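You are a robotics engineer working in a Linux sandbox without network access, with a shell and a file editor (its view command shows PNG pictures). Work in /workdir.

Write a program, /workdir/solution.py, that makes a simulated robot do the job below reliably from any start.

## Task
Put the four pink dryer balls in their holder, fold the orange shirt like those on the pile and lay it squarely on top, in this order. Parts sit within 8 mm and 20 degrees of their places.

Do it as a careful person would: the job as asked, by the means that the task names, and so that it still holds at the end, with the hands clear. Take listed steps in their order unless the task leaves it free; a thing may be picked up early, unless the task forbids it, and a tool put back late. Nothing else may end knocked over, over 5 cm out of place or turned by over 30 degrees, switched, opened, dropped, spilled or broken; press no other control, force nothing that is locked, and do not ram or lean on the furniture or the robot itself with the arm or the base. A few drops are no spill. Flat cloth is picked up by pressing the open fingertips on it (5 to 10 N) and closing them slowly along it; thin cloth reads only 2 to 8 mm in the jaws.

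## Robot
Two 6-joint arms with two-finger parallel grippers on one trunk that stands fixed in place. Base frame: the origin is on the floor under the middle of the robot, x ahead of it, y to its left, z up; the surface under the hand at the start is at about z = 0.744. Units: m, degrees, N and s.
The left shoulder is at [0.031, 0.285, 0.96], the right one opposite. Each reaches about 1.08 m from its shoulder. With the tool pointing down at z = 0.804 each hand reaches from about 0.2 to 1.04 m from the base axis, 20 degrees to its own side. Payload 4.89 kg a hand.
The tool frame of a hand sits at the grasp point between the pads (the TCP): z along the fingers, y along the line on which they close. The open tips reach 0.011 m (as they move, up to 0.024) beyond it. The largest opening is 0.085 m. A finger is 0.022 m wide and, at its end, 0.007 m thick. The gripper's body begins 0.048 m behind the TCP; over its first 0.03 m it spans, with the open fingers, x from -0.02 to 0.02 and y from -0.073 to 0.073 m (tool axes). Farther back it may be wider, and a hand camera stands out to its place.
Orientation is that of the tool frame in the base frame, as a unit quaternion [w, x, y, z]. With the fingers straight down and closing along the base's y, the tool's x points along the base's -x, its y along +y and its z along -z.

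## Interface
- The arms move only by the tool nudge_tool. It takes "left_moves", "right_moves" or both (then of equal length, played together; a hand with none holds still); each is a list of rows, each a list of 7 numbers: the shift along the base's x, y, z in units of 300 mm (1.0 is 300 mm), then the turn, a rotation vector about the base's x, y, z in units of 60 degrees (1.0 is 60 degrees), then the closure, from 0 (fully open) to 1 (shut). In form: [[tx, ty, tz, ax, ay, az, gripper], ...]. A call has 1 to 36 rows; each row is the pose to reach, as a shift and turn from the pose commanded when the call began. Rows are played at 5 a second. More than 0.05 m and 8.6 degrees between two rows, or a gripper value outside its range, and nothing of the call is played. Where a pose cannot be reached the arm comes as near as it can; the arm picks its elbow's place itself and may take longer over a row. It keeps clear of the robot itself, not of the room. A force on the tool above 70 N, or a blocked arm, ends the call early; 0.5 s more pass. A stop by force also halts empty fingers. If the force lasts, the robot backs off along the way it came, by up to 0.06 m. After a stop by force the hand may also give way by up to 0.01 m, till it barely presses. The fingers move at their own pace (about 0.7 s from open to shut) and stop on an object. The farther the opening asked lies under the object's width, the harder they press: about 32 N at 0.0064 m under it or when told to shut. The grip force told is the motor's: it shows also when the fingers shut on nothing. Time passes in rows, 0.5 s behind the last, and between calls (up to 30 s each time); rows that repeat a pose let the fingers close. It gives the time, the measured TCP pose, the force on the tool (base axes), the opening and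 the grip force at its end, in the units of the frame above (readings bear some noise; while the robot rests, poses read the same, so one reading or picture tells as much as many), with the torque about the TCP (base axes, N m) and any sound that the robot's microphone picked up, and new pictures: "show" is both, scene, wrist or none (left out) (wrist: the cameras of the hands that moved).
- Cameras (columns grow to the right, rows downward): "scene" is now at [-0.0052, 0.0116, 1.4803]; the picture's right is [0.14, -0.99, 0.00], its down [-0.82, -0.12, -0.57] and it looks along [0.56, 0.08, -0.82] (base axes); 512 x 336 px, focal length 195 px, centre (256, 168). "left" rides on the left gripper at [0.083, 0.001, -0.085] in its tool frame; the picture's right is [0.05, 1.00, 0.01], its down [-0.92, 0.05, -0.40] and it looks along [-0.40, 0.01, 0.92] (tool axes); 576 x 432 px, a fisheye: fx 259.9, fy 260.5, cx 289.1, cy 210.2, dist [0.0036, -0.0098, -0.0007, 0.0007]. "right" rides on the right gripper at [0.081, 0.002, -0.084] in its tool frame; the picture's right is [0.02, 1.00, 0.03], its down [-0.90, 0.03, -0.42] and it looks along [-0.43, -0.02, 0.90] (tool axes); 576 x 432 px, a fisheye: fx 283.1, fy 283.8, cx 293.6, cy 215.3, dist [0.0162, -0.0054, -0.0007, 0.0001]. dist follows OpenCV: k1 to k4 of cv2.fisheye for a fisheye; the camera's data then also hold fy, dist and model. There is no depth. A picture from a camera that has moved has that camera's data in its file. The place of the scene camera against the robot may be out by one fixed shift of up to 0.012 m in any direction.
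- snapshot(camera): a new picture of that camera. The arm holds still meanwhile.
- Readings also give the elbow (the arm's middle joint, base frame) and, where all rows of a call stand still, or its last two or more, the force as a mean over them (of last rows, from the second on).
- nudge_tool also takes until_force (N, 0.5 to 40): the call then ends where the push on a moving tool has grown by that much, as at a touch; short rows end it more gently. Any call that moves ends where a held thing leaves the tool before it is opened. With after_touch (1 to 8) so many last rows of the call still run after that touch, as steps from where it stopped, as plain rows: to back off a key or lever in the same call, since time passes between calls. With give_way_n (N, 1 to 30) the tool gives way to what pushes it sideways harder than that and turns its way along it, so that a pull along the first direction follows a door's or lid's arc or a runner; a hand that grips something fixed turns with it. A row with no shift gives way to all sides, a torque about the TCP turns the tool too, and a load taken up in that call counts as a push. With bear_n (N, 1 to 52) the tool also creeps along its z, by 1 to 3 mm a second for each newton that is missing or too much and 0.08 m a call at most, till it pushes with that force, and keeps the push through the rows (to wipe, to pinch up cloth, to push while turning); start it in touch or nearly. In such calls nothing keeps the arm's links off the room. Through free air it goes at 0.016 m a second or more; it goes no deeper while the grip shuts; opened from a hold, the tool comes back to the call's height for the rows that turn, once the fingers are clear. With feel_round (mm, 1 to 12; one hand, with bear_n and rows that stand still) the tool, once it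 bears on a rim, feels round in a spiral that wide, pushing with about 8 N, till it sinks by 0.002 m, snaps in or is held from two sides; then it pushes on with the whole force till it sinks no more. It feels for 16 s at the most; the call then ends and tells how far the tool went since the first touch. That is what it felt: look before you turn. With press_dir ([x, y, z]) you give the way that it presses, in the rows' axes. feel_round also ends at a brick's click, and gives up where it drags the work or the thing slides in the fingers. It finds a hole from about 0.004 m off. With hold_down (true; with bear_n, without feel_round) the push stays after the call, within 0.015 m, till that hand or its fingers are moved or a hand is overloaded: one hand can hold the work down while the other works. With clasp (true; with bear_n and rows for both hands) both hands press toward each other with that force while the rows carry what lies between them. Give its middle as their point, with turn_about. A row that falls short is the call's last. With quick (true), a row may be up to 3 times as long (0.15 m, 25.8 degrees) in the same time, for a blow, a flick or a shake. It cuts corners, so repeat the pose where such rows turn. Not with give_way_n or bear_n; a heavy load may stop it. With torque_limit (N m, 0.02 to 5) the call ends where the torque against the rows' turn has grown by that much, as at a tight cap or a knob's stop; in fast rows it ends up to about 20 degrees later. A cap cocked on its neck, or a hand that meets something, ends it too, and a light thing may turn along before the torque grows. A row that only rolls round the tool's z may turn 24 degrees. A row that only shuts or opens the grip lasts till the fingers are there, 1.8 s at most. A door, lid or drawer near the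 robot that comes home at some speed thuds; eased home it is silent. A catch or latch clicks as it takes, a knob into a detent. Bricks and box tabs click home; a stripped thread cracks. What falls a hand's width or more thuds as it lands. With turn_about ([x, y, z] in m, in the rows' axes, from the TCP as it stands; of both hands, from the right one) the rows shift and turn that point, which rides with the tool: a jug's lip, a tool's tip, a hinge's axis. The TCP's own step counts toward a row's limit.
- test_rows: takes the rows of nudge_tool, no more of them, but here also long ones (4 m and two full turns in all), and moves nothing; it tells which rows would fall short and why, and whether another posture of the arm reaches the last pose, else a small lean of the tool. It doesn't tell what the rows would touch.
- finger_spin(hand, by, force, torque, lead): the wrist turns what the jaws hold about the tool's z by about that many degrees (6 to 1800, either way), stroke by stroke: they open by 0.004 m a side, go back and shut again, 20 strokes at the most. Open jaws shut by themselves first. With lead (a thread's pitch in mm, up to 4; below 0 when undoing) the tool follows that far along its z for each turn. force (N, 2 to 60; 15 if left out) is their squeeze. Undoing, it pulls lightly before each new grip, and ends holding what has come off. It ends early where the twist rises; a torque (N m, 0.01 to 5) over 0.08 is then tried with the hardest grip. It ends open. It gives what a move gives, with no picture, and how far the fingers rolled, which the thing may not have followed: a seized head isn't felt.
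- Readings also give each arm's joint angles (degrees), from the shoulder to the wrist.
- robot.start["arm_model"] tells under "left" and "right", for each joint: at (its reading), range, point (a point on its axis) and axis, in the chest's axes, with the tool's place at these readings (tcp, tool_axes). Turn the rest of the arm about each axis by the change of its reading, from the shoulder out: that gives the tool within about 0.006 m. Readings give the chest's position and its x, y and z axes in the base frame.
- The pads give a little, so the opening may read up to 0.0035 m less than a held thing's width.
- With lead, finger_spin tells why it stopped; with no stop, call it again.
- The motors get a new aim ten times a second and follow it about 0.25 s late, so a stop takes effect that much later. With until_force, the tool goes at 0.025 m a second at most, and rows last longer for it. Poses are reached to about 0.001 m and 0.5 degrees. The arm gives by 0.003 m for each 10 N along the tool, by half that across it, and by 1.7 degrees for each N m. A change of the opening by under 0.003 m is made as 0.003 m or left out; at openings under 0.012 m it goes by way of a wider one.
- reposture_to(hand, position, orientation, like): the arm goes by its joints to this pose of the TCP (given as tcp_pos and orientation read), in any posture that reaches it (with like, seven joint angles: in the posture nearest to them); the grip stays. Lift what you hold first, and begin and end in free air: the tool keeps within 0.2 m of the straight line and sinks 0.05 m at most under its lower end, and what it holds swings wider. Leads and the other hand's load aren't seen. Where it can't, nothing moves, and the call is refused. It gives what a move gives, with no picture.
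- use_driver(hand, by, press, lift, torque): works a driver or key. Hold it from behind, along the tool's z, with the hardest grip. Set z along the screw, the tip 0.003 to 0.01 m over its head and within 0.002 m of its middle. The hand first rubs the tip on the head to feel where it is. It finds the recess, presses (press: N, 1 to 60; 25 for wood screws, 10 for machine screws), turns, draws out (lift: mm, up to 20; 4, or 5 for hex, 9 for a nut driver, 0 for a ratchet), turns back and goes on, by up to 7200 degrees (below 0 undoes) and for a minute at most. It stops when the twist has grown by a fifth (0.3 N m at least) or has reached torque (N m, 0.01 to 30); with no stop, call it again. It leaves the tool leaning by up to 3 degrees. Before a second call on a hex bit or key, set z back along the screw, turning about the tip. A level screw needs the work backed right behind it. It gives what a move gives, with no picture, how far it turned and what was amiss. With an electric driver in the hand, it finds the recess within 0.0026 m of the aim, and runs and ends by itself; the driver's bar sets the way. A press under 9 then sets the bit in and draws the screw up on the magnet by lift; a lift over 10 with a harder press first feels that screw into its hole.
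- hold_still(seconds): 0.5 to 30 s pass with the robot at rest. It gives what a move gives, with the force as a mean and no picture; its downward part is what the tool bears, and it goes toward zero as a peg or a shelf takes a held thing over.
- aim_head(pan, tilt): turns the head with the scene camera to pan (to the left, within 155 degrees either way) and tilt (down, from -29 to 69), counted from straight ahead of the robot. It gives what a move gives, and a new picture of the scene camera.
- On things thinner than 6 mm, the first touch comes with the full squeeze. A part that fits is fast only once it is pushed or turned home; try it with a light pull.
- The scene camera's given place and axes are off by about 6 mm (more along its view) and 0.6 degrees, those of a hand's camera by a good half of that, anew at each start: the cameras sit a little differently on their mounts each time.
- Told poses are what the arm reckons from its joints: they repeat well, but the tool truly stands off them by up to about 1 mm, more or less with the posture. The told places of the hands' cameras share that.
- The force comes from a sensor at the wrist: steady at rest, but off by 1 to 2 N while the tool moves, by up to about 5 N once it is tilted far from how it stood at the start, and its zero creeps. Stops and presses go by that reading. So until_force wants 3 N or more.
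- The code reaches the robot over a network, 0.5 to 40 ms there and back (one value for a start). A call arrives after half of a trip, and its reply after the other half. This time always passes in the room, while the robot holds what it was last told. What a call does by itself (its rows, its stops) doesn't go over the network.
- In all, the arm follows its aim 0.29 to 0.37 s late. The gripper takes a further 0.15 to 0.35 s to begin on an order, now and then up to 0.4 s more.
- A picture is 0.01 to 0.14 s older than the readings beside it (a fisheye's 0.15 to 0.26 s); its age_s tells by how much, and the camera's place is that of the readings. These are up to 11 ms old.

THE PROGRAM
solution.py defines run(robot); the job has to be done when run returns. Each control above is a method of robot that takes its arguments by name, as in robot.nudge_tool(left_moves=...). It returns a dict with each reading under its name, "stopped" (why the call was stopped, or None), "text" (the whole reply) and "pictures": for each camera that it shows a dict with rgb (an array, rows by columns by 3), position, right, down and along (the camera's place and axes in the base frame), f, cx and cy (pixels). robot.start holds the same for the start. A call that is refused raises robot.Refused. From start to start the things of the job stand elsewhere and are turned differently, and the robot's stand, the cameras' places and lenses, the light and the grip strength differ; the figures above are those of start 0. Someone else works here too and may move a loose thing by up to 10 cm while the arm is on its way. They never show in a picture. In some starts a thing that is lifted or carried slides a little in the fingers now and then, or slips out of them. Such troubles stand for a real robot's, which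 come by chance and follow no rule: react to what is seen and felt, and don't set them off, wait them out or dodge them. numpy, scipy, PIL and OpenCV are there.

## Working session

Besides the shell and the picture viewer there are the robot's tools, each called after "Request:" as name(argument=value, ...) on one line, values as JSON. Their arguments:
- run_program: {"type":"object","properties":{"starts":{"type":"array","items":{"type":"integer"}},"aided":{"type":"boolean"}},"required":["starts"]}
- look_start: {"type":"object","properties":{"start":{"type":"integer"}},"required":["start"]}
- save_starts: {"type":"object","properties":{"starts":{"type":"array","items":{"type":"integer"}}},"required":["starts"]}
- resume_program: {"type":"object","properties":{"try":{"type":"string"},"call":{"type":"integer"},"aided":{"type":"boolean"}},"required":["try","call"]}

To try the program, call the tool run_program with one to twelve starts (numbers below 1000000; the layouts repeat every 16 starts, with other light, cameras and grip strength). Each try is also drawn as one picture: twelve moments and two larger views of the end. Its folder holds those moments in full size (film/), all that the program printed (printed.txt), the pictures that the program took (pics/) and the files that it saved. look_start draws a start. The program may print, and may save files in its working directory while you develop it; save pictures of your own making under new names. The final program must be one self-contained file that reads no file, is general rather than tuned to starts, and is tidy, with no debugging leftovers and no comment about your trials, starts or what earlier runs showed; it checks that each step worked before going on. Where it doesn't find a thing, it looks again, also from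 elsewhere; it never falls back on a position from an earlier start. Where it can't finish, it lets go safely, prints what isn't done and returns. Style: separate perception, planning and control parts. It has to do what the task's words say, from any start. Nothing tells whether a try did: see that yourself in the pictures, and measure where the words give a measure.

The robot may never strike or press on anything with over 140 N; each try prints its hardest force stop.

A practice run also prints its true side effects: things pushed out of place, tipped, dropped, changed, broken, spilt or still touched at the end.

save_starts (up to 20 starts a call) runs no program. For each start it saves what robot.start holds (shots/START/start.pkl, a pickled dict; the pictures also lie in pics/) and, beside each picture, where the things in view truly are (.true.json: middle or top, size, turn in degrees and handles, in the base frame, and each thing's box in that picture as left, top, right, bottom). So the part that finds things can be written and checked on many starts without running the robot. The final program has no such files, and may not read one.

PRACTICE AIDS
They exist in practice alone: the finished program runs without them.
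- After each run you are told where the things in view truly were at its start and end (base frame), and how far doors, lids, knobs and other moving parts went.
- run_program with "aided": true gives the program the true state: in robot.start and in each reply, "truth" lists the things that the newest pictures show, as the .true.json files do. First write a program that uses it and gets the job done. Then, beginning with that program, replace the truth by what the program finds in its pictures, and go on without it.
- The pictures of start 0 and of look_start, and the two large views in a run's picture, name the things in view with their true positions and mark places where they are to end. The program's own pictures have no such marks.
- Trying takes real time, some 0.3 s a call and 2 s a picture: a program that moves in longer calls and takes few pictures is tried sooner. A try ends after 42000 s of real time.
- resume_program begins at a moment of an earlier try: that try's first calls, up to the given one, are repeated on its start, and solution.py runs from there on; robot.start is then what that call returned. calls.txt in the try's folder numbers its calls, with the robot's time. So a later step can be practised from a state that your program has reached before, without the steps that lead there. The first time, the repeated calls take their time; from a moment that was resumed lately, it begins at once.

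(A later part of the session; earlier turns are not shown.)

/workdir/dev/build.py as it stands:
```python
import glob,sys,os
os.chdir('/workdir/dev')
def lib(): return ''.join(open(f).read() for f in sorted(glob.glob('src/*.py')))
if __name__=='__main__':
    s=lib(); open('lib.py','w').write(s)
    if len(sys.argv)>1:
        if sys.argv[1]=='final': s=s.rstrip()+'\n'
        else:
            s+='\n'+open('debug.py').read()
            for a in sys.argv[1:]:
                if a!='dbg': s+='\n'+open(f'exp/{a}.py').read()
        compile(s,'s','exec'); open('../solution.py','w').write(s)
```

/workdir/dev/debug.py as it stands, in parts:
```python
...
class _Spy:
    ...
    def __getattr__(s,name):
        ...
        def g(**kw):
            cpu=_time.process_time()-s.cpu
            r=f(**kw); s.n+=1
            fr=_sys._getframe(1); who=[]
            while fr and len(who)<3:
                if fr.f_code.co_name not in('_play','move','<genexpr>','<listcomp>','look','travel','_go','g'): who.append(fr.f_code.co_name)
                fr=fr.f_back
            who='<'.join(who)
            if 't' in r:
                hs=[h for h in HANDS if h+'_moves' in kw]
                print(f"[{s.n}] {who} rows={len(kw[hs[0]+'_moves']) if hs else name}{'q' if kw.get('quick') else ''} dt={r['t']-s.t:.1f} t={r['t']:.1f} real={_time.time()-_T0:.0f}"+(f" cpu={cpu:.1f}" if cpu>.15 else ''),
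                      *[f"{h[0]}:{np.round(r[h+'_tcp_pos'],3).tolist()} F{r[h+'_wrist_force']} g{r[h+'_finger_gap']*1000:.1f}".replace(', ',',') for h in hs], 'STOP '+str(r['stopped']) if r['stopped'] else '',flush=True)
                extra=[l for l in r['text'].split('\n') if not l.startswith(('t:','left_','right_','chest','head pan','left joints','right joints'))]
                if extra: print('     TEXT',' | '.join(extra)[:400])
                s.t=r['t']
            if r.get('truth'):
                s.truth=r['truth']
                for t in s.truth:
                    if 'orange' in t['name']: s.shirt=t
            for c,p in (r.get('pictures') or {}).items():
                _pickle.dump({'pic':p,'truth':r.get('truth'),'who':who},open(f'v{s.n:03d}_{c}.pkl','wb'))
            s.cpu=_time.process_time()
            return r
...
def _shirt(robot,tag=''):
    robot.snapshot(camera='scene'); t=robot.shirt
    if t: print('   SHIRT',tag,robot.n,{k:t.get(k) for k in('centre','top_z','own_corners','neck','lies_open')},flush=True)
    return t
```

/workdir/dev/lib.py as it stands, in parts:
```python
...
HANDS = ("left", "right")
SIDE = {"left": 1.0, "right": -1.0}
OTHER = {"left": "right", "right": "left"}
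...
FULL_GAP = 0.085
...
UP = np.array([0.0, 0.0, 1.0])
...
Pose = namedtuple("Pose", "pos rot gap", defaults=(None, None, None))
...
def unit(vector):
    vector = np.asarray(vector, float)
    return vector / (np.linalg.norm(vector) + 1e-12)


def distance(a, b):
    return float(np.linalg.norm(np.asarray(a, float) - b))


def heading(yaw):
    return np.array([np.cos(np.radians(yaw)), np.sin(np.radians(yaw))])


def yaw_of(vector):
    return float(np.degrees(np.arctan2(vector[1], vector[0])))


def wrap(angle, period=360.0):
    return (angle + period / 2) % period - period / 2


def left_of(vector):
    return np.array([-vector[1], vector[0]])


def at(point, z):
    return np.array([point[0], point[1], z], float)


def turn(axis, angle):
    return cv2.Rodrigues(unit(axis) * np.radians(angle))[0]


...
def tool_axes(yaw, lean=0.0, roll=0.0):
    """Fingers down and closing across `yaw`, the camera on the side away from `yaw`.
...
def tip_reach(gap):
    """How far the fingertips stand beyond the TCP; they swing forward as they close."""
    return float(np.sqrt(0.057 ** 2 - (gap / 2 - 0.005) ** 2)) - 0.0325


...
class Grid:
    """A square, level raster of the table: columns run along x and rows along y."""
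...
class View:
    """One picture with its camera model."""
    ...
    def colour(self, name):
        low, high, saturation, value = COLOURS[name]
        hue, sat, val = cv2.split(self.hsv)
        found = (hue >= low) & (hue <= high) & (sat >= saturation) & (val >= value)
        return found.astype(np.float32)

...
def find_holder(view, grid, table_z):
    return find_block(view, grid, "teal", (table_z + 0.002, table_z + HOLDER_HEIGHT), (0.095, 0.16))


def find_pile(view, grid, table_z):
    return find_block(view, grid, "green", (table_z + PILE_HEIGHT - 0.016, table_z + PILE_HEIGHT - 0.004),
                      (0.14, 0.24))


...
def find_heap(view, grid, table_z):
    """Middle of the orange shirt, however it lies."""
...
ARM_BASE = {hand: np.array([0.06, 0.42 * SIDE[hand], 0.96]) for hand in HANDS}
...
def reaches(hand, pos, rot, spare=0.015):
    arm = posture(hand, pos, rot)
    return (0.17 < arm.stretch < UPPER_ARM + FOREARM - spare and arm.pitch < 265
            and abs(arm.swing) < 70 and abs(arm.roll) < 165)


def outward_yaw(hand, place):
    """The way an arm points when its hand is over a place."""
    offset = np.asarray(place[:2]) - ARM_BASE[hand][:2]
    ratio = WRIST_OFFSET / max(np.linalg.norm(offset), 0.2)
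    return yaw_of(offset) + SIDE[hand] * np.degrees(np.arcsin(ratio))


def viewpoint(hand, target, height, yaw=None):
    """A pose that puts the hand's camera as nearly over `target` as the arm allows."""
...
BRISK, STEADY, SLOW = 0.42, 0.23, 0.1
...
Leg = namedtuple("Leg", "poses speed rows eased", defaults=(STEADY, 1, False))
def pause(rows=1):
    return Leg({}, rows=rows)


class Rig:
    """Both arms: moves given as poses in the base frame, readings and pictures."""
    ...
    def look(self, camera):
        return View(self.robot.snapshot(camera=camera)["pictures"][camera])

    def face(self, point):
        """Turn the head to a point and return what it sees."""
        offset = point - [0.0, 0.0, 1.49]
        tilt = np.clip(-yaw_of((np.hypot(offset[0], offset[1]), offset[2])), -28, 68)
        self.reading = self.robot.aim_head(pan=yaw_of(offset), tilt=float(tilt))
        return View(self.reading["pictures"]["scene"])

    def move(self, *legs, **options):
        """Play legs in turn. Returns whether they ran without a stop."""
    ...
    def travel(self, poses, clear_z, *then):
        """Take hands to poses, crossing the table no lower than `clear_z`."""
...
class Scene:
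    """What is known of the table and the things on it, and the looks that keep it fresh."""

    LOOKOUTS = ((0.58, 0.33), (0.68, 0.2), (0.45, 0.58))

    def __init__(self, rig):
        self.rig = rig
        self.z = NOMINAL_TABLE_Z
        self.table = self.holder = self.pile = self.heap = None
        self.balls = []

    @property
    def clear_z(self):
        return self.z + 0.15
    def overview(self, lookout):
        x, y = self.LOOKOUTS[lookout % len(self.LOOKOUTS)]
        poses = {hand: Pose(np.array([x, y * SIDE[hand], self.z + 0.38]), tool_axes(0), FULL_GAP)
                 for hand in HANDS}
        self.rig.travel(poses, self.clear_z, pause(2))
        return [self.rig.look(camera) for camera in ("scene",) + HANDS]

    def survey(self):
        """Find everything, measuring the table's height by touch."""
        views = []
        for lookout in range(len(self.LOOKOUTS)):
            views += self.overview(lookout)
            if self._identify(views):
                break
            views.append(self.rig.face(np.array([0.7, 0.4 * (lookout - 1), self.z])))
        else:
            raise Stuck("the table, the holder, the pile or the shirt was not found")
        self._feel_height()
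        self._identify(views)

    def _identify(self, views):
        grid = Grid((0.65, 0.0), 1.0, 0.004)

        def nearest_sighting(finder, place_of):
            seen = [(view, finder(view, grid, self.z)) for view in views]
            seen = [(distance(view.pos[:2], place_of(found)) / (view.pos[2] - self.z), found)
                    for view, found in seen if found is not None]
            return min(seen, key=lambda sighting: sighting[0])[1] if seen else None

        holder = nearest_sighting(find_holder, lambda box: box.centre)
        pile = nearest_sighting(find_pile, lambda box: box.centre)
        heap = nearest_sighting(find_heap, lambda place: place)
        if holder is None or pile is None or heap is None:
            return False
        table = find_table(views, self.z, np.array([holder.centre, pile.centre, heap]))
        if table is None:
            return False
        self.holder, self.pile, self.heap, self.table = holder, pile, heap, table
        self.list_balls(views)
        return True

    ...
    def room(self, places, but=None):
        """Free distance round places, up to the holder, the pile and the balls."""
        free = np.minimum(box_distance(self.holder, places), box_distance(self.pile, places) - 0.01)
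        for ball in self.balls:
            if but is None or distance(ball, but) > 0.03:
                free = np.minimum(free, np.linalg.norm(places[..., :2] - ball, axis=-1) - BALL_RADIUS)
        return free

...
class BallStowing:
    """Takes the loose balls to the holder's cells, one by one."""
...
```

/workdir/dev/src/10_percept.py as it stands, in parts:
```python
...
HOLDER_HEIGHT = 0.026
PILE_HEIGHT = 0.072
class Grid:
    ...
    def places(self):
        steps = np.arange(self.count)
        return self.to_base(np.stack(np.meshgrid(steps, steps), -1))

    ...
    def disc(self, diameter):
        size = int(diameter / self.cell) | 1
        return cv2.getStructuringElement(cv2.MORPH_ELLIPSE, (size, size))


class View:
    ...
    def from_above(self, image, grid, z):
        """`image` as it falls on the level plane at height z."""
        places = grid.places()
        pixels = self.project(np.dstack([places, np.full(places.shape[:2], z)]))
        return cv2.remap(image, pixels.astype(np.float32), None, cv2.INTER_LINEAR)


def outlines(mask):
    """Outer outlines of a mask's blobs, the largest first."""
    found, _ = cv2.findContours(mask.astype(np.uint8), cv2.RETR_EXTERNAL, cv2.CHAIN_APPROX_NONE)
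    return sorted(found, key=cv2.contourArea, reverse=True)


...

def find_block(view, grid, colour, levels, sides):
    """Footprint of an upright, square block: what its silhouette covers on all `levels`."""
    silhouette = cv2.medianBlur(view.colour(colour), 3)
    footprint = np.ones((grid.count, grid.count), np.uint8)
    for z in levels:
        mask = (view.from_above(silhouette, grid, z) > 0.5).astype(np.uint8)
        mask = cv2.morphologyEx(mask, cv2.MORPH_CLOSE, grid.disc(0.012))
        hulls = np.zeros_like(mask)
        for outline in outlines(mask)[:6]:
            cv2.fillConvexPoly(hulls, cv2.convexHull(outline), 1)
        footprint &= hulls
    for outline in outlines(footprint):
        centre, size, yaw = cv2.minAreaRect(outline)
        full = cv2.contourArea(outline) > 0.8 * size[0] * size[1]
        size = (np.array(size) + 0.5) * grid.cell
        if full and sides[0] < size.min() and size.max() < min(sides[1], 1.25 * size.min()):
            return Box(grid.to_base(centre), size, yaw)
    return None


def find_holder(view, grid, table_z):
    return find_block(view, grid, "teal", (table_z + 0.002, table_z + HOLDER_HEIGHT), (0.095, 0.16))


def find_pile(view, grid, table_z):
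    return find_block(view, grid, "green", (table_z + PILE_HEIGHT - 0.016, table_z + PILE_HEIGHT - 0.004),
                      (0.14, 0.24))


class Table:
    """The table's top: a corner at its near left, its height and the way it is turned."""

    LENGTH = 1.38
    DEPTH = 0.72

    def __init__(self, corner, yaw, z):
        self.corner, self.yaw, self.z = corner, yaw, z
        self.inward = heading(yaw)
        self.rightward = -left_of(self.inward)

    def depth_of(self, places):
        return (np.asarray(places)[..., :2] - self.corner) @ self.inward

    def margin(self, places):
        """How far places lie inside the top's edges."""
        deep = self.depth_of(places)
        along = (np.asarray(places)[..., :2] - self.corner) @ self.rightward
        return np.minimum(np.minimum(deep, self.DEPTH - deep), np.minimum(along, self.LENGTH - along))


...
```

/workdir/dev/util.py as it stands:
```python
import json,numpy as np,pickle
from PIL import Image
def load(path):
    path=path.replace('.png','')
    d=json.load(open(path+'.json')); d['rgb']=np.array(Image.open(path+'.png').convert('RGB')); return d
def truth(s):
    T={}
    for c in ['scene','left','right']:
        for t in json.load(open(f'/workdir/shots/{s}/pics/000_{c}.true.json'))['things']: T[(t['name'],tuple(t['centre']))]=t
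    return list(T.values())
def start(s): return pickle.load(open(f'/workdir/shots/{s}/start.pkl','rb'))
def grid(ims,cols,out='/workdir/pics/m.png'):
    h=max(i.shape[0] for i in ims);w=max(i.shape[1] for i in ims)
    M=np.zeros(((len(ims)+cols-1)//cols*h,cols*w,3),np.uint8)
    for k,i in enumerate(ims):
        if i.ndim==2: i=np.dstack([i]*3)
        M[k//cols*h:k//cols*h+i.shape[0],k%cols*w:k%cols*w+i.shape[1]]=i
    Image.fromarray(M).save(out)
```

Request:
run_program(starts=[0,15,1])

```text
start 0: the program ran to its end; ended at 84 s after 73 calls; force stops 0; side effects: none; picture: runs/004_start0/film.png
truly, at the start (base frame, m): ball holder middle [0.684, -0.283, 0.757], turned -80.0 degrees; dryer ball middle [0.582, -0.088, 0.768], turned -127.0 degrees; dryer ball middle [0.403, -0.247, 0.768], turned 171.0 degrees; dryer ball middle [0.496, 0.024, 0.768], turned -160.0 degrees; dryer ball middle [0.658, -0.06, 0.768], turned -97.0 degrees; orange toddler shirt middle [0.428, 0.218, 0.768], its own corners (two of the hem, then the upper outer ends) [[0.349, 0.179, 0.746], [0.334, 0.252, 0.747], [0.42, 0.305, 0.747], [0.494, 0.202, 0.745]], the middle of its top edge [0.468, 0.296, 0.76], 20% lying open; folded toddler shirt middle [0.486, -0.468, 0.804]; folded toddler shirt middle [0.491, -0.464, 0.78]; folded toddler shirt middle [0.482, -0.465, 0.756]
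truly, at the end (base frame, m): ball holder middle [0.684, -0.283, 0.757], turned -80.0 degrees; dryer ball middle [0.707, -0.25, 0.772], turned 178.0 degrees; dryer ball middle [0.65, -0.258, 0.772], turned 132.0 degrees; dryer ball middle [0.661, -0.315, 0.772], turned 135.0 degrees; dryer ball middle [0.717, -0.305, 0.772], turned -151.0 degrees; orange toddler shirt middle [0.428, 0.218, 0.768], its own corners (two of the hem, then the upper outer ends) [[0.349, 0.179, 0.746], [0.334, 0.252, 0.747], [0.42, 0.305, 0.747], [0.494, 0.202, 0.745]], the middle of its top edge [0.468, 0.296, 0.76], 20% lying open; folded toddler shirt middle [0.486, -0.468, 0.804]; folded toddler shirt middle [0.491, -0.464, 0.78]; folded toddler shirt middle [0.482, -0.465, 0.756]; dryer sheets box middle [0.986, -0.49, 0.789], turned -72.0 degrees; linen water bottle middle [0.959, -0.654, 0.829], turned -85.0 degrees
0.4] g78.4 
[45] _pick<_stow<run rows=2 dt=1.6 t=50.9 real=50 r:[0.404,-0.246,0.78] F[-0.1,-0.1,1.7] g46.8 
[46] _pick<_stow<run rows=5 dt=1.6 t=52.5 real=51 r:[0.404,-0.247,0.91] F[0.0,-0.3,-0.9] g46.8 
[47] _empty_cells<_put_in_holder<_stow rows=6q dt=1.8 t=54.3 real=53 l:[0.45,0.5,1.104] F[0.3,0.5,0.6] g85.2 r:[0.734,-0.283,0.919] F[-0.4,-0.4,-0.5] g46.8 
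[49] _put_in_holder<_stow<run rows=7q dt=2.1 t=56.4 real=56 l:[0.45,0.5,1.104] F[0.8,0.2,0.1] g85.2 r:[0.651,-0.26,0.843] F[0.0,-0.6,-0.2] g46.8 
[51] _put_in_holder<_stow<run rows=2 dt=1.1 t=57.5 real=57 r:[0.651,-0.26,0.81] F[-0.2,-0.3,-0.1] g46.8 
[52] _put_in_holder<_stow<run rows=4 dt=1.4 t=58.9 real=58 r:[0.651,-0.26,0.793] F[0.2,-0.1,-0.2] g46.8 
[53] _let_go<_put_in_holder<_stow rows=8 dt=2.4 t=61.3 real=60 r:[0.65,-0.26,0.913] F[0.0,-0.3,-0.3] g57.2 
[54] _empty_cells<_put_in_holder<_stow rows=5q dt=1.6 t=62.9 real=61 l:[0.45,0.5,1.104] F[0.1,0.3,-0.5] g85.2 r:[0.735,-0.283,0.919] F[-0.5,-0.5,-0.8] g57.2 
[56] _pick<_stow<run rows=7q dt=2.1 t=65.0 real=63 l:[0.449,0.5,1.104] F[-0.2,0.0,0.8] g85.2 r:[0.494,0.02,0.911] F[0.0,-0.2,-0.2] g78.4 
[58] _pick<_stow<run rows=3q dt=1.3 t=66.3 real=64 l:[0.45,0.5,1.104] F[0.0,0.4,1.0] g85.2 r:[0.497,0.024,0.835] F[-0.2,-0.2,0.4] g78.4 
[60] _pick<_stow<run rows=4 dt=1.4 t=67.7 real=66 r:[0.498,0.024,0.78] F[0.5,-0.4,-0.2] g78.4 
[61] _pick<_stow<run rows=2 dt=2.1 t=69.8 real=67 r:[0.498,0.024,0.78] F[0.1,0.0,1.2] g46.8 
[62] _pick<_stow<run rows=5 dt=1.6 t=71.4 real=69 r:[0.498,0.024,0.91] F[0.0,-0.7,-0.7] g46.8 
[63] _empty_cells<_put_in_holder<_stow rows=7q dt=2.0 t=73.4 real=71 l:[0.45,0.5,1.104] F[0.3,0.7,-0.3] g85.2 r:[0.734,-0.284,0.919] F[-0.5,-0.7,-0.8] g46.8 
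[65] _put_in_holder<_stow<run rows=7q dt=2.1 t=75.5 real=73 l:[0.45,0.5,1.104] F[0.3,0.3,0.1] g85.2 r:[0.661,-0.316,0.842] F[0.0,-0.1,-0.2] g46.8 
[67] _put_in_holder<_stow<run rows=2 dt=1.0 t=76.5 real=75 r:[0.66,-0.316,0.811] F[-0.3,-0.3,0.1] g46.8 
[68] _put_in_holder<_stow<run rows=4 dt=1.5 t=78.0 real=76 r:[0.661,-0.316,0.793] F[0.4,0.1,0.0] g46.8 
[69] _let_go<_put_in_holder<_stow rows=8 dt=2.6 t=80.6 real=78 r:[0.66,-0.316,0.912] F[0.3,-0.9,-0.6] g57.2 
[70] _empty_cells<_put_in_holder<_stow rows=5q dt=1.6 t=82.2 real=79 l:[0.45,0.5,1.104] F[0.3,0.5,-0.7] g85.2 r:[0.734,-0.282,0.919] F[-0.2,-0.2,0.0] g57.2 
[72] _empty_cells<run<run rows=3 dt=1.3 t=83.5 real=80 l:[0.45,0.5,1.104] F[0.2,0.2,-0.3] g85.2 r:[0.734,-0.282,0.919] F[-0.2,0.4,0.0] g57.2 
DONE z 0.7441 real 81 start 11:04:43

start 15: the program crashed; ended at 107 s after 91 calls; force stops 0; side effects: none; picture: runs/004_start15/film.png
truly, at the start (base frame, m): ball holder middle [0.976, -0.068, 0.751], turned -109.0 degrees; dryer ball middle [0.911, 0.183, 0.763], turned -149.0 degrees; dryer ball middle [0.774, 0.227, 0.763], turned -154.0 degrees; dryer ball middle [0.806, 0.098, 0.763], turned -76.0 degrees; dryer ball middle [0.643, 0.293, 0.763], turned 5.0 degrees; orange toddler shirt middle [0.621, 0.543, 0.76], its own corners (two of the hem, then the upper outer ends) [[0.536, 0.52, 0.739], [0.535, 0.595, 0.74], [0.63, 0.629, 0.739], [0.682, 0.514, 0.738]], the middle of its top edge [0.677, 0.611, 0.753], 20% lying open; folded toddler shirt middle [0.643, -0.087, 0.797]; folded toddler shirt middle [0.648, -0.083, 0.772]; folded toddler shirt middle [0.64, -0.084, 0.749]
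truly, at the end (base frame, m): ball holder middle [0.976, -0.068, 0.751], turned -109.0 degrees; dryer ball middle [0.99, -0.108, 0.768], turned -155.0 degrees; dryer ball middle [0.954, -0.025, 0.768], turned -162.0 degrees; dryer ball middle [1.017, -0.053, 0.768], turned -80.0 degrees; dryer ball middle [0.939, -0.089, 0.768], turned -25.0 degrees; orange toddler shirt middle [0.621, 0.543, 0.76], its own corners (two of the hem, then the upper outer ends) [[0.536, 0.52, 0.739], [0.535, 0.595, 0.74], [0.63, 0.629, 0.739], [0.682, 0.514, 0.738]], the middle of its top edge [0.677, 0.611, 0.753], 20% lying open; dryer sheets box middle [1.15, -0.219, 0.782], turned -86.0 degrees; folded toddler shirt middle [0.643, -0.087, 0.797]; folded toddler shirt middle [0.648, -0.083, 0.772]; folded toddler shirt middle [0.64, -0.084, 0.749]; linen water bottle middle [1.111, -0.377, 0.827], turned -113.0 degrees
2] g63.6 r:[0.951,-0.076,0.939] F[0.1,-0.3,-1.1] g52.0 
[75] _put_in_holder<_stow<run rows=4q dt=1.5 t=92.6 real=90 l:[0.45,0.5,1.096] F[-0.1,0.3,-0.3] g63.6 r:[0.936,-0.088,0.838] F[0.2,-0.5,-0.4] g52.0 
[77] _put_in_holder<_stow<run rows=2 dt=1.0 t=93.6 real=91 r:[0.936,-0.088,0.806] F[-0.2,-0.2,-0.2] g52.0 
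[78] _put_in_holder<_stow<run rows=4 dt=1.5 t=95.1 real=92 r:[0.936,-0.088,0.788] F[-0.7,-0.3,-0.3] g52.0 
[79] _let_go<_put_in_holder<_stow rows=8 dt=2.6 t=97.7 real=94 r:[0.925,-0.092,0.906] F[-0.1,-0.3,-0.3] g62.0 
[80] _empty_cells<_put_in_holder<_stow rows=3q dt=1.2 t=98.9 real=95 l:[0.45,0.5,1.096] F[-0.2,0.3,-0.5] g63.6 r:[0.95,-0.075,0.939] F[0.1,-0.4,-0.3] g62.0 
[82] _empty_cells<_put_in_holder<_stow rows=3 dt=1.3 t=100.2 real=96 l:[0.45,0.5,1.096] F[-0.2,0.1,-0.4] g63.6 r:[0.95,-0.075,0.939] F[0.5,-0.7,-0.4] g62.0 
[84] _empty_cells<_put_in_holder<_stow rows=4q dt=1.5 t=101.7 real=98 l:[0.45,0.5,1.096] F[-0.4,0.2,-0.4] g63.6 r:[0.919,-0.082,1.062] F[0.0,-0.5,-0.3] g62.0 
[86] _empty_cells<_put_in_holder<_stow rows=4q dt=1.5 t=103.2 real=99 l:[0.45,0.5,1.096] F[0.0,0.2,-0.1] g63.6 r:[0.951,-0.075,0.939] F[-0.4,0.1,-0.2] g62.0 
[88] _empty_cells<_put_in_holder<_stow rows=5q dt=1.7 t=104.9 real=101 l:[0.45,0.5,1.096] F[-0.1,0.4,-0.4] g63.6 r:[0.895,-0.087,1.14] F[0.0,-0.3,-1.4] g62.0 
[90] _empty_cells<_put_in_holder<_stow rows=5q dt=1.7 t=106.6 real=102 l:[0.45,0.5,1.096] F[-0.1,0.0,-0.3] g63.6 r:[0.951,-0.075,0.938] F[-0.1,-0.2,-0.7] g62.0 
Traceback (most recent call last):
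  File "solution.py", line 840, in run
    BallStowing(rig,sc).run()
    ~~~~~~~~~~~~~~~~~~~~~~~^^
  File "solution.py", line 650, in run
    if loose and self._stow(min(loose, key=lambda ball: distance(ball, scene.holder.centre))):
                 ~~~~~~~~~~^^^^^^^^^^^^^^^^^^^^^^^^^^^^^^^^^^^^^^^^^^^^^^^^^^^^^^^^^^^^^^^^^^
  File "solution.py", line 712, in _stow
    return self._pick(hand, ball) and self._put_in_holder(hand)
                                      ~~~~~~~~~~~~~~~~~~~^^^^^^
  File "solution.py", line 789, in _put_in_holder
    self._empty_cells(hand)
    ~~~~~~~~~~~~~~~~~^^^^^^
  File "solution.py", line 705, in _empty_cells
    raise Stuck("the ball holder is no longer to be seen")
<run_path>.Stuck: the ball holder is no longer to be seen

start 1: the program crashed; ended at 13 s after 15 calls; force stops 0; side effects: none; picture: runs/004_start1/film.png
truly, at the start (base frame, m): ball holder middle [0.713, -0.719, 0.749], turned 107.0 degrees; dryer ball middle [0.573, -0.56, 0.761], turned -115.0 degrees; dryer ball middle [0.373, -0.556, 0.761], turned 138.0 degrees; dryer ball middle [0.481, -0.599, 0.761], turned -22.0 degrees; dryer ball middle [0.409, -0.36, 0.761], turned -51.0 degrees; orange toddler shirt middle [0.709, -0.17, 0.76], its own corners (two of the hem, then the upper outer ends) [[0.644, -0.11, 0.738], [0.707, -0.07, 0.739], [0.787, -0.132, 0.739], [0.717, -0.237, 0.738]], the middle of its top edge [0.796, -0.181, 0.752], 20% lying open; folded toddler shirt middle [0.274, -0.743, 0.796]; folded toddler shirt middle [0.28, -0.741, 0.772]; folded toddler shirt middle [0.271, -0.739, 0.748]
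truly, at the end (base frame, m): ball holder middle [0.713, -0.719, 0.749], turned 107.0 degrees; dryer ball middle [0.573, -0.56, 0.761], turned -115.0 degrees; dryer ball middle [0.373, -0.556, 0.761], turned 138.0 degrees; dryer ball middle [0.481, -0.599, 0.761], turned -22.0 degrees; dryer ball middle [0.409, -0.36, 0.761], turned -51.0 degrees; orange toddler shirt middle [0.709, -0.17, 0.76], its own corners (two of the hem, then the upper outer ends) [[0.644, -0.11, 0.738], [0.707, -0.07, 0.739], [0.787, -0.132, 0.739], [0.717, -0.237, 0.738]], the middle of its top edge [0.796, -0.181, 0.752], 20% lying open; folded toddler shirt middle [0.274, -0.743, 0.796]; folded toddler shirt middle [0.28, -0.741, 0.772]; folded toddler shirt middle [0.271, -0.739, 0.748]
[1] overview<survey<run rows=8q dt=2.3 t=2.3 real=2 l:[0.58,0.33,1.124] F[0.4,-0.2,0.0] g85.1 r:[0.58,-0.33,1.124] F[-0.4,0.1,-0.2] g85.1 
[5] face<survey<run rows=aim_head dt=1.7 t=4.0 real=5 cpu=0.4 
[6] overview<survey<run rows=4q dt=1.5 t=5.5 real=6 l:[0.68,0.199,1.124] F[0.5,0.5,0.0] g85.1 r:[0.68,-0.2,1.124] F[0.0,-0.3,0.0] g85.1 
[10] face<survey<run rows=aim_head dt=2.5 t=8.0 real=10 cpu=1.0 
[11] overview<survey<run rows=8q dt=2.3 t=10.3 real=12 l:[0.45,0.579,1.124] F[0.6,0.1,0.3] g85.1 r:[0.45,-0.58,1.125] F[0.4,0.4,-0.3] g85.1 
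[15] face<survey<run rows=aim_head dt=3.0 t=13.3 real=17 cpu=1.5 
Traceback (most recent call last):
  File "solution.py", line 839, in run
    sc.survey(); print('Z',sc.z,sc.table.corner,sc.table.yaw,sc.holder,sc.pile,sc.heap,sc.balls)
    ~~~~~~~~~^^
  File "solution.py", line 570, in survey
    raise Stuck("the table, the holder, the pile or the shirt was not found")
<run_path>.Stuck: the table, the holder, the pile or the shirt was not found
```

```bash
ls /workdir/runs
```

```text
002_start1
003_start0
004_start0
004_start1
004_start15
```

```bash
cd /workdir; for s in 0 1 15; do ls --full-time -tr runs/004_start$s/*.pkl | sed -n '1p;$p' | awk '{print $7,$9}'; done; cd dev; cat >> util.py <<'E'
import glob
def pk(run,pat='*'):
    return sorted(glob.glob(f'/workdir/runs/{run}/v{pat}.pkl'))
def pv(f): return pickle.load(open(f,'rb'))
def label(im,t):
    import cv2
    im=np.ascontiguousarray(im).copy(); cv2.putText(im,t,(3,14),0,.45,(0,0,0),3); cv2.putText(im,t,(3,14),0,.45,(255,255,0),1); return im
def up(im): return np.ascontiguousarray(np.swapaxes(im,0,1)[::-1,::-1])
E
python3 - <<'E'
from lib import *; from util import *
ims=[]
for f in pk('004_start1','00[234]*')+pk('004_start15','081*'):
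    v=View(pv(f)['pic']); G=Grid((0.65,0),1.0,0.004); z=.744
    print(f,find_holder(v,G,z),find_pile(v,G,z),find_heap(v,G,z))
    ims+=[v.rgb,(np.dstack([v.colour('pink')+.5*v.colour('orange'),v.colour('green'),v.colour('teal')])*255).astype(np.uint8)]
grid([cv2.resize(i,None,fx=.7,fy=.7) for i in ims],4)
E
```

```text
11:04:45.394883819 runs/004_start0/v002_scene.pkl
11:06:04.950716107 runs/004_start0/v073_right.pkl
11:04:47.655140994 runs/004_start1/v002_scene.pkl
11:05:02.394962486 runs/004_start1/v015_scene.pkl
11:04:50.942353814 runs/004_start15/v002_scene.pkl
11:06:32.388980512 runs/004_start15/v091_right.pkl
/workdir/runs/004_start1/v002_scene.pkl Box(centre=array([ 0.7191698, -0.7270943]), size=array([0.11024011, 0.10529513]), yaw=15.945395469665527) None [ 0.72094462 -0.19717846]
/workdir/runs/004_start1/v003_left.pkl None None [ 0.71572393 -0.17011453]
/workdir/runs/004_start1/v004_right.pkl Box(centre=array([ 0.70780005, -0.70139999]), size=array([0.11584198, 0.11204726]), yaw=18.434946060180664) None [ 0.71341716 -0.18142604]
/workdir/runs/004_start15/v081_right.pkl None None None
```

View /workdir/pics/m.png

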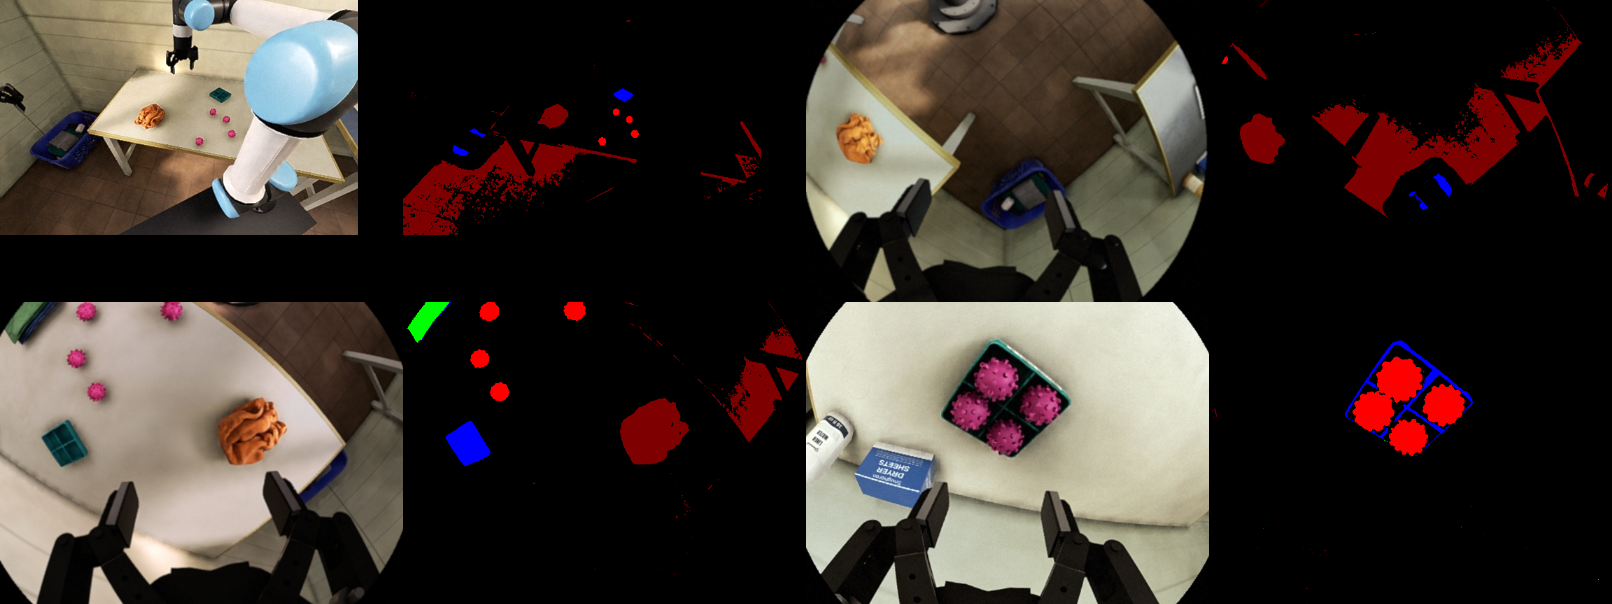

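```bash
cd /workdir/dev; cat > ed.py <<'E'
def rep(f,a,b,n=1):
    f='/workdir/dev/'+f; s=open(f).read(); assert s.count(a)>=1,(f,a); assert n==0 or s.count(a)==n,(f,a,s.count(a)); open(f,'w').write(s.replace(a,b))
def between(f,a,b,new):
    f='/workdir/dev/'+f; s=open(f).read(); i=s.index(a); j=s.index(b,i+1) if b else len(s); open(f,'w').write(s[:i]+new+s[j:])
E
python3 - <<'E'
from ed import *
P='src/10_percept.py'
rep(P,'''def find_block(view, grid, colour, levels, sides):''','''def find_block(view, grid, silhouette, levels, sides):''')
rep(P,'cv2.medianBlur(view.colour(colour), 3)','cv2.medianBlur(silhouette, 3)')
between(P,'def find_holder(','class Table:','''def find_holder(view, grid, table_z):
    """The teal holder; the deep shade round balls in its cells belongs to it."""
    teal = view.colour("teal")
    _, labels = cv2.connectedComponents(((view.hsv[..., 2] < 0.16) & (teal == 0)).astype(np.uint8))
    fingers = np.isin(labels, np.append(labels[-1], 0))
    shade = cv2.dilate(cv2.medianBlur(teal, 3), np.ones((25, 25))) * ~fingers
    return find_block(view, grid, np.maximum(teal, shade), (table_z + 0.002, table_z + HOLDER_HEIGHT),
                      (0.095, 0.16))


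def find_pile(view, grid, table_z):
    """The top shirt of the pile."""
    levels = (table_z + PILE_HEIGHT - 0.016, table_z + PILE_HEIGHT - 0.004)
    return find_block(view, grid, view.colour("green"), levels, (0.14, 0.24))


''')
J='src/40_job.py'
rep(J,'LOOKOUTS = ((0.58, 0.33), (0.68, 0.2), (0.45, 0.58))','LOOKOUTS = ((0.55, 0.33), (0.68, 0.22), (0.4, 0.55), (0.38, 0.25))')
rep(J,'''        self.balls = []

    @property''','''        self.balls = []
        self.bearing = 0.0

    @property''')
between(J,'        poses = {hand: Pose(np.array([x, y * SIDE','        self.rig.travel(poses','''        swing = turn(UP, np.clip(self.bearing, -25, 25))
        poses = {hand: Pose(swing @ [x, y * SIDE[hand], self.z + 0.38], swing @ tool_axes(0), FULL_GAP)
                 for hand in HANDS}
''')
rep(J,'''        if holder is None or pile is None or heap is None:
            return False
''','''        places = [box.centre for box in (holder, pile) if box] + ([] if heap is None else [heap])
        if places:
            self.bearing = yaw_of(np.mean(places, axis=0))
        if len(places) < 3:
            return False
''')
rep(J,'np.array([holder.centre, pile.centre, heap]))','np.array(places))')
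rep(J,'''            views.append(self.rig.face(np.array([0.7, 0.4 * (lookout - 1), self.z])))''','''            views.append(self.rig.face(at(0.7 * heading(self.bearing), self.z)))''')
E
cat > exp/cl.py <<'E'
import os
START=int(os.getcwd().split('start')[-1].split('_')[0])
def leaned(hand,pos,rot,gap=None,spare=0.025):
    axis=at(-left_of(heading(outward_yaw(hand,pos))),0)
    for a in np.arange(0,91,5):
        r=turn(axis,a)@rot
        if reaches(hand,pos,r,spare): return Pose(pos,r,gap)
    print('UNREACHABLE',hand,pos); return Pose(pos,turn(axis,60)@rot,gap)
def near_yaw(hand,place,yaw):
    o=outward_yaw(hand,place); return o+wrap(yaw-o,180)
def shirt_mask(view,grid,sc):
    m=(view.from_above(view.colour('orange'),grid,sc.z+0.004)>0.5)&(sc.table.margin(grid.places())>0.003)
    m=cv2.morphologyEx(m.astype(np.uint8),cv2.MORPH_OPEN,grid.disc(0.012))
    return cv2.drawContours(np.zeros_like(m),outlines(m)[:1],-1,1,-1)
def pinch(rig,sc,spots,gap=0.05,tip_z=0.0005,rows=5):
    "spots: hand->(place,yaw)"
    def P(h,g,dz): return Pose(at(spots[h][0],sc.z+tip_reach(g)+tip_z+dz),tool_axes(spots[h][1]),g)
    rig.travel({h:P(h,gap,0.035) for h in spots},sc.z+0.1,Leg({h:P(h,gap,0) for h in spots},0.07),pause(1))
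    rig.move(Leg({h:P(h,0.0,0) for h in spots},rows=rows),pause(1))
def aside(sc,h): return Pose(np.array([0.42,0.52*SIDE[h],sc.z+0.3]),tool_axes(0),FULL_GAP)
E
cat > exp/e3.py <<'E'
def run(robot):
    robot=_Spy(robot); rig=Rig(robot); sc=Scene(rig)
    sc.survey(); BallStowing(rig,sc).run()
    _pickle.dump({k:(v.__dict__ if k=='table' else tuple(v) if isinstance(v,Box) else v) for k,v in sc.__dict__.items() if k!='rig'},open('scene.pkl','wb'))
    print('BALLS DONE',robot.n)
    T=sc.table; z=sc.z
    best=None
    for d in np.arange(0.17,0.4,0.02):
        for a in np.arange(0.3,1.0,0.02):
            c=T.corner+d*T.inward+a*T.rightward; e={'left':c-0.3*T.rightward,'right':c+0.3*T.rightward}
            pts=np.array([e['right']+k*T.inward for k in(-.1,0,.1,.2)])
            if sc.room(pts).min()<0.07 or T.margin(e['left'])<0.05: continue
            cost=max(abs(distance(e[h],ARM_BASE[h][:2])-0.55) for h in HANDS)+0.1*abs(c[1])
            if best is None or cost<best[0]: best=(cost,c,e)
    _,C,end=best
    X=min(HANDS,key=lambda h:distance(end[OTHER[h]],ARM_BASE[h][:2])+(1 if distance(sc.heap,ARM_BASE[h][:2])>0.88 else 0)); Y=OTHER[X]
    print('C',C,X)
    o=outward_yaw(X,sc.heap)
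    rig.travel({X:Pose(at(sc.heap,z+0.11),tool_axes(o),0.05),Y:aside(sc,Y)},sc.clear_z,Leg({X:Pose(at(sc.heap,z+0.05))},SLOW),Leg({X:Pose(gap=0.0)}))
    def line(yaw):
        top=leaned(X,at(end[Y]*.9+end[X]*.1,z+0.6),tool_axes(yaw)); here=rig.aim[X]
        rig.move(Leg({X:leaned(X,at(here.pos*.6+top.pos*.4,z+0.4),tool_axes(yaw))},BRISK),Leg({X:top},0.3),pause(3))
        _shirt(robot,'hang')
        rig.move(Leg({X:leaned(X,at(end[X],z+0.05),tool_axes(yaw))},0.4,eased=True))
    def free_end(h,anchor,guess):
        v=rig.look(h); G=Grid(C,0.5,0.002); m=shirt_mask(v,G,sc); P=G.places()[m>0]; d=np.linalg.norm(P-anchor,axis=1)
        tip=P[d>d.max()-0.035].mean(0); inner=P[(np.linalg.norm(P-tip,axis=1)<0.07)].mean(0)
        print('END',tip,d.max()); _shirt(robot,'line')
        return tip,yaw_of(inner-tip)
    line(outward_yaw(X,C))
    rig.move(Leg({X:Pose(gap=0.06)}),Leg({X:Pose(at(end[X],z+0.15))},BRISK),Leg({X:viewpoint(X,at(C,z),0.4,T.yaw)},BRISK),pause(1))
    tip,yw=free_end(X,end[X],C); yw=near_yaw(X,tip,yw)
    pinch(rig,sc,{X:(tip,yw)},0.06)
    ywX=T.yaw-90*SIDE[X]
    line(ywX)
    rig.move(Leg({Y:viewpoint(Y,at(end[Y]*.8+end[X]*.2,z),0.33,T.yaw)},BRISK),pause(1))
    tip,yw=free_end(Y,end[X],C); yw=near_yaw(Y,tip,yw)
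    pinch(rig,sc,{Y:(tip,yw)},0.06)
    def lay(D,drop,yaws,dn):
        c0=C+(dn-T.depth_of(C))*T.inward
        def both(dep,h): return {k:leaned(k,at(c0+dep*T.inward-SIDE[k]*D/2*T.rightward,z+h),tool_axes(yaws[k])) for k in HANDS}
        rig.move(Leg({k:leaned(k,rig.aim[k].pos+0.15*UP,rig.aim[k].rot) for k in HANDS},0.3),Leg(both(drop*.6,drop+0.06),0.3),Leg(both(drop+0.03,drop+0.04),0.23),pause(3))
        _shirt(robot,'two')
        rig.move(Leg(both(0.03,0.05),0.23),Leg(both(0,0.03),SLOW))
        rig.move(Leg({k:Pose(gap=0.05) for k in HANDS}),Leg({k:Pose(rig.aim[k].pos+0.08*UP) for k in HANDS}),
                 Leg({X:viewpoint(X,at(c0+drop/2*T.inward,z),0.45,T.yaw)._replace(gap=FULL_GAP),Y:aside(sc,Y)},BRISK),pause(1))
        rig.look(X); return _shirt(robot,'laid')
    dn=max(0.06,T.depth_of(C)-0.18)
    t=lay(distance(tip,end[X]),0.27,{k:T.yaw-90*SIDE[k] for k in HANDS},dn)
    oc=np.array(t['own_corners'])[:2,:2]; oc=oc[np.argsort(-oc[:,1])]; cen=np.array(t['centre'][:2])
    spots={h:(p+0.022*unit(cen-p),near_yaw(h,p,yaw_of(cen-p)+90*(START%2))) for h,p in zip(HANDS,oc)}
    pinch(rig,sc,spots,0.05)
    t=lay(0.25,0.37,{k:T.yaw-45*SIDE[k] for k in HANDS},dn)
    c=np.array(t['centre'][:2])*.4+np.array(t['neck'][:2])*.6
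    rig.move(Leg({X:viewpoint(X,at(c,z),0.27,T.yaw)},BRISK),pause(2)); rig.look(X)
    robot.hold_still(seconds=2)
    robot.hold_still(seconds=2)
E
cat >> debug.py <<'E'
import builtins as _b
_LOG=open('log.txt','w')
def print(*a,**k):
    _b.print(*a,file=_LOG,flush=True)
E
python3 build.py cl e3; python3 - <<'E'
from lib import *; from util import *
for f in pk('004_start15','0[789]*'):
    v=View(pv(f)['pic']); G=Grid((0.976,-0.068),0.25,0.001); z=.737
    print(f[-14:],pv(f)['who'][:12],find_holder(v,G,z))
E
```

```text
v074_right.pkl _empty_cells Box(centre=array([ 0.97814334, -0.06853036]), size=array([0.13014484, 0.1286183 ]), yaw=70.90650939941406)
v076_right.pkl _put_in_hold None
v081_right.pkl _empty_cells Box(centre=array([ 0.97773215, -0.07003447]), size=array([0.12950409, 0.12847207]), yaw=70.76932525634766)
v083_right.pkl _empty_cells Box(centre=array([ 0.97779257, -0.07004359]), size=array([0.12945425, 0.12880005]), yaw=70.90650939941406)
v085_right.pkl _empty_cells Box(centre=array([ 0.97795474, -0.07012671]), size=array([0.12884596, 0.12763514]), yaw=70.34617614746094)
v087_right.pkl _empty_cells Box(centre=array([ 0.97859688, -0.06950891]), size=array([0.12961981, 0.12796806]), yaw=70.70995330810547)
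v089_right.pkl _empty_cells Box(centre=array([ 0.97795325, -0.07063364]), size=array([0.12810963, 0.12730736]), yaw=70.70995330810547)
v091_right.pkl _empty_cells Box(centre=array([ 0.97907095, -0.06921941]), size=array([0.1303452 , 0.12900011]), yaw=70.615478515625)
```

```bash
cd /workdir/dev; python3 - <<'E'
from ed import *
rep('debug.py',"            cpu=_time.process_time()-s.cpu\n","            cpu=_time.process_time()-s.cpu\n            if _time.time()>_DEADLINE: raise SystemExit('development deadline')\n")
rep('build.py',"s+='\\n'+open('debug.py').read()","import time; s+=f'\\n_DEADLINE={time.time()+60*float(os.environ.get(\"MIN\",60))}\\n'+open('debug.py').read()")
E
MIN=50 python3 build.py cl e3
```

```text
(no output)
```

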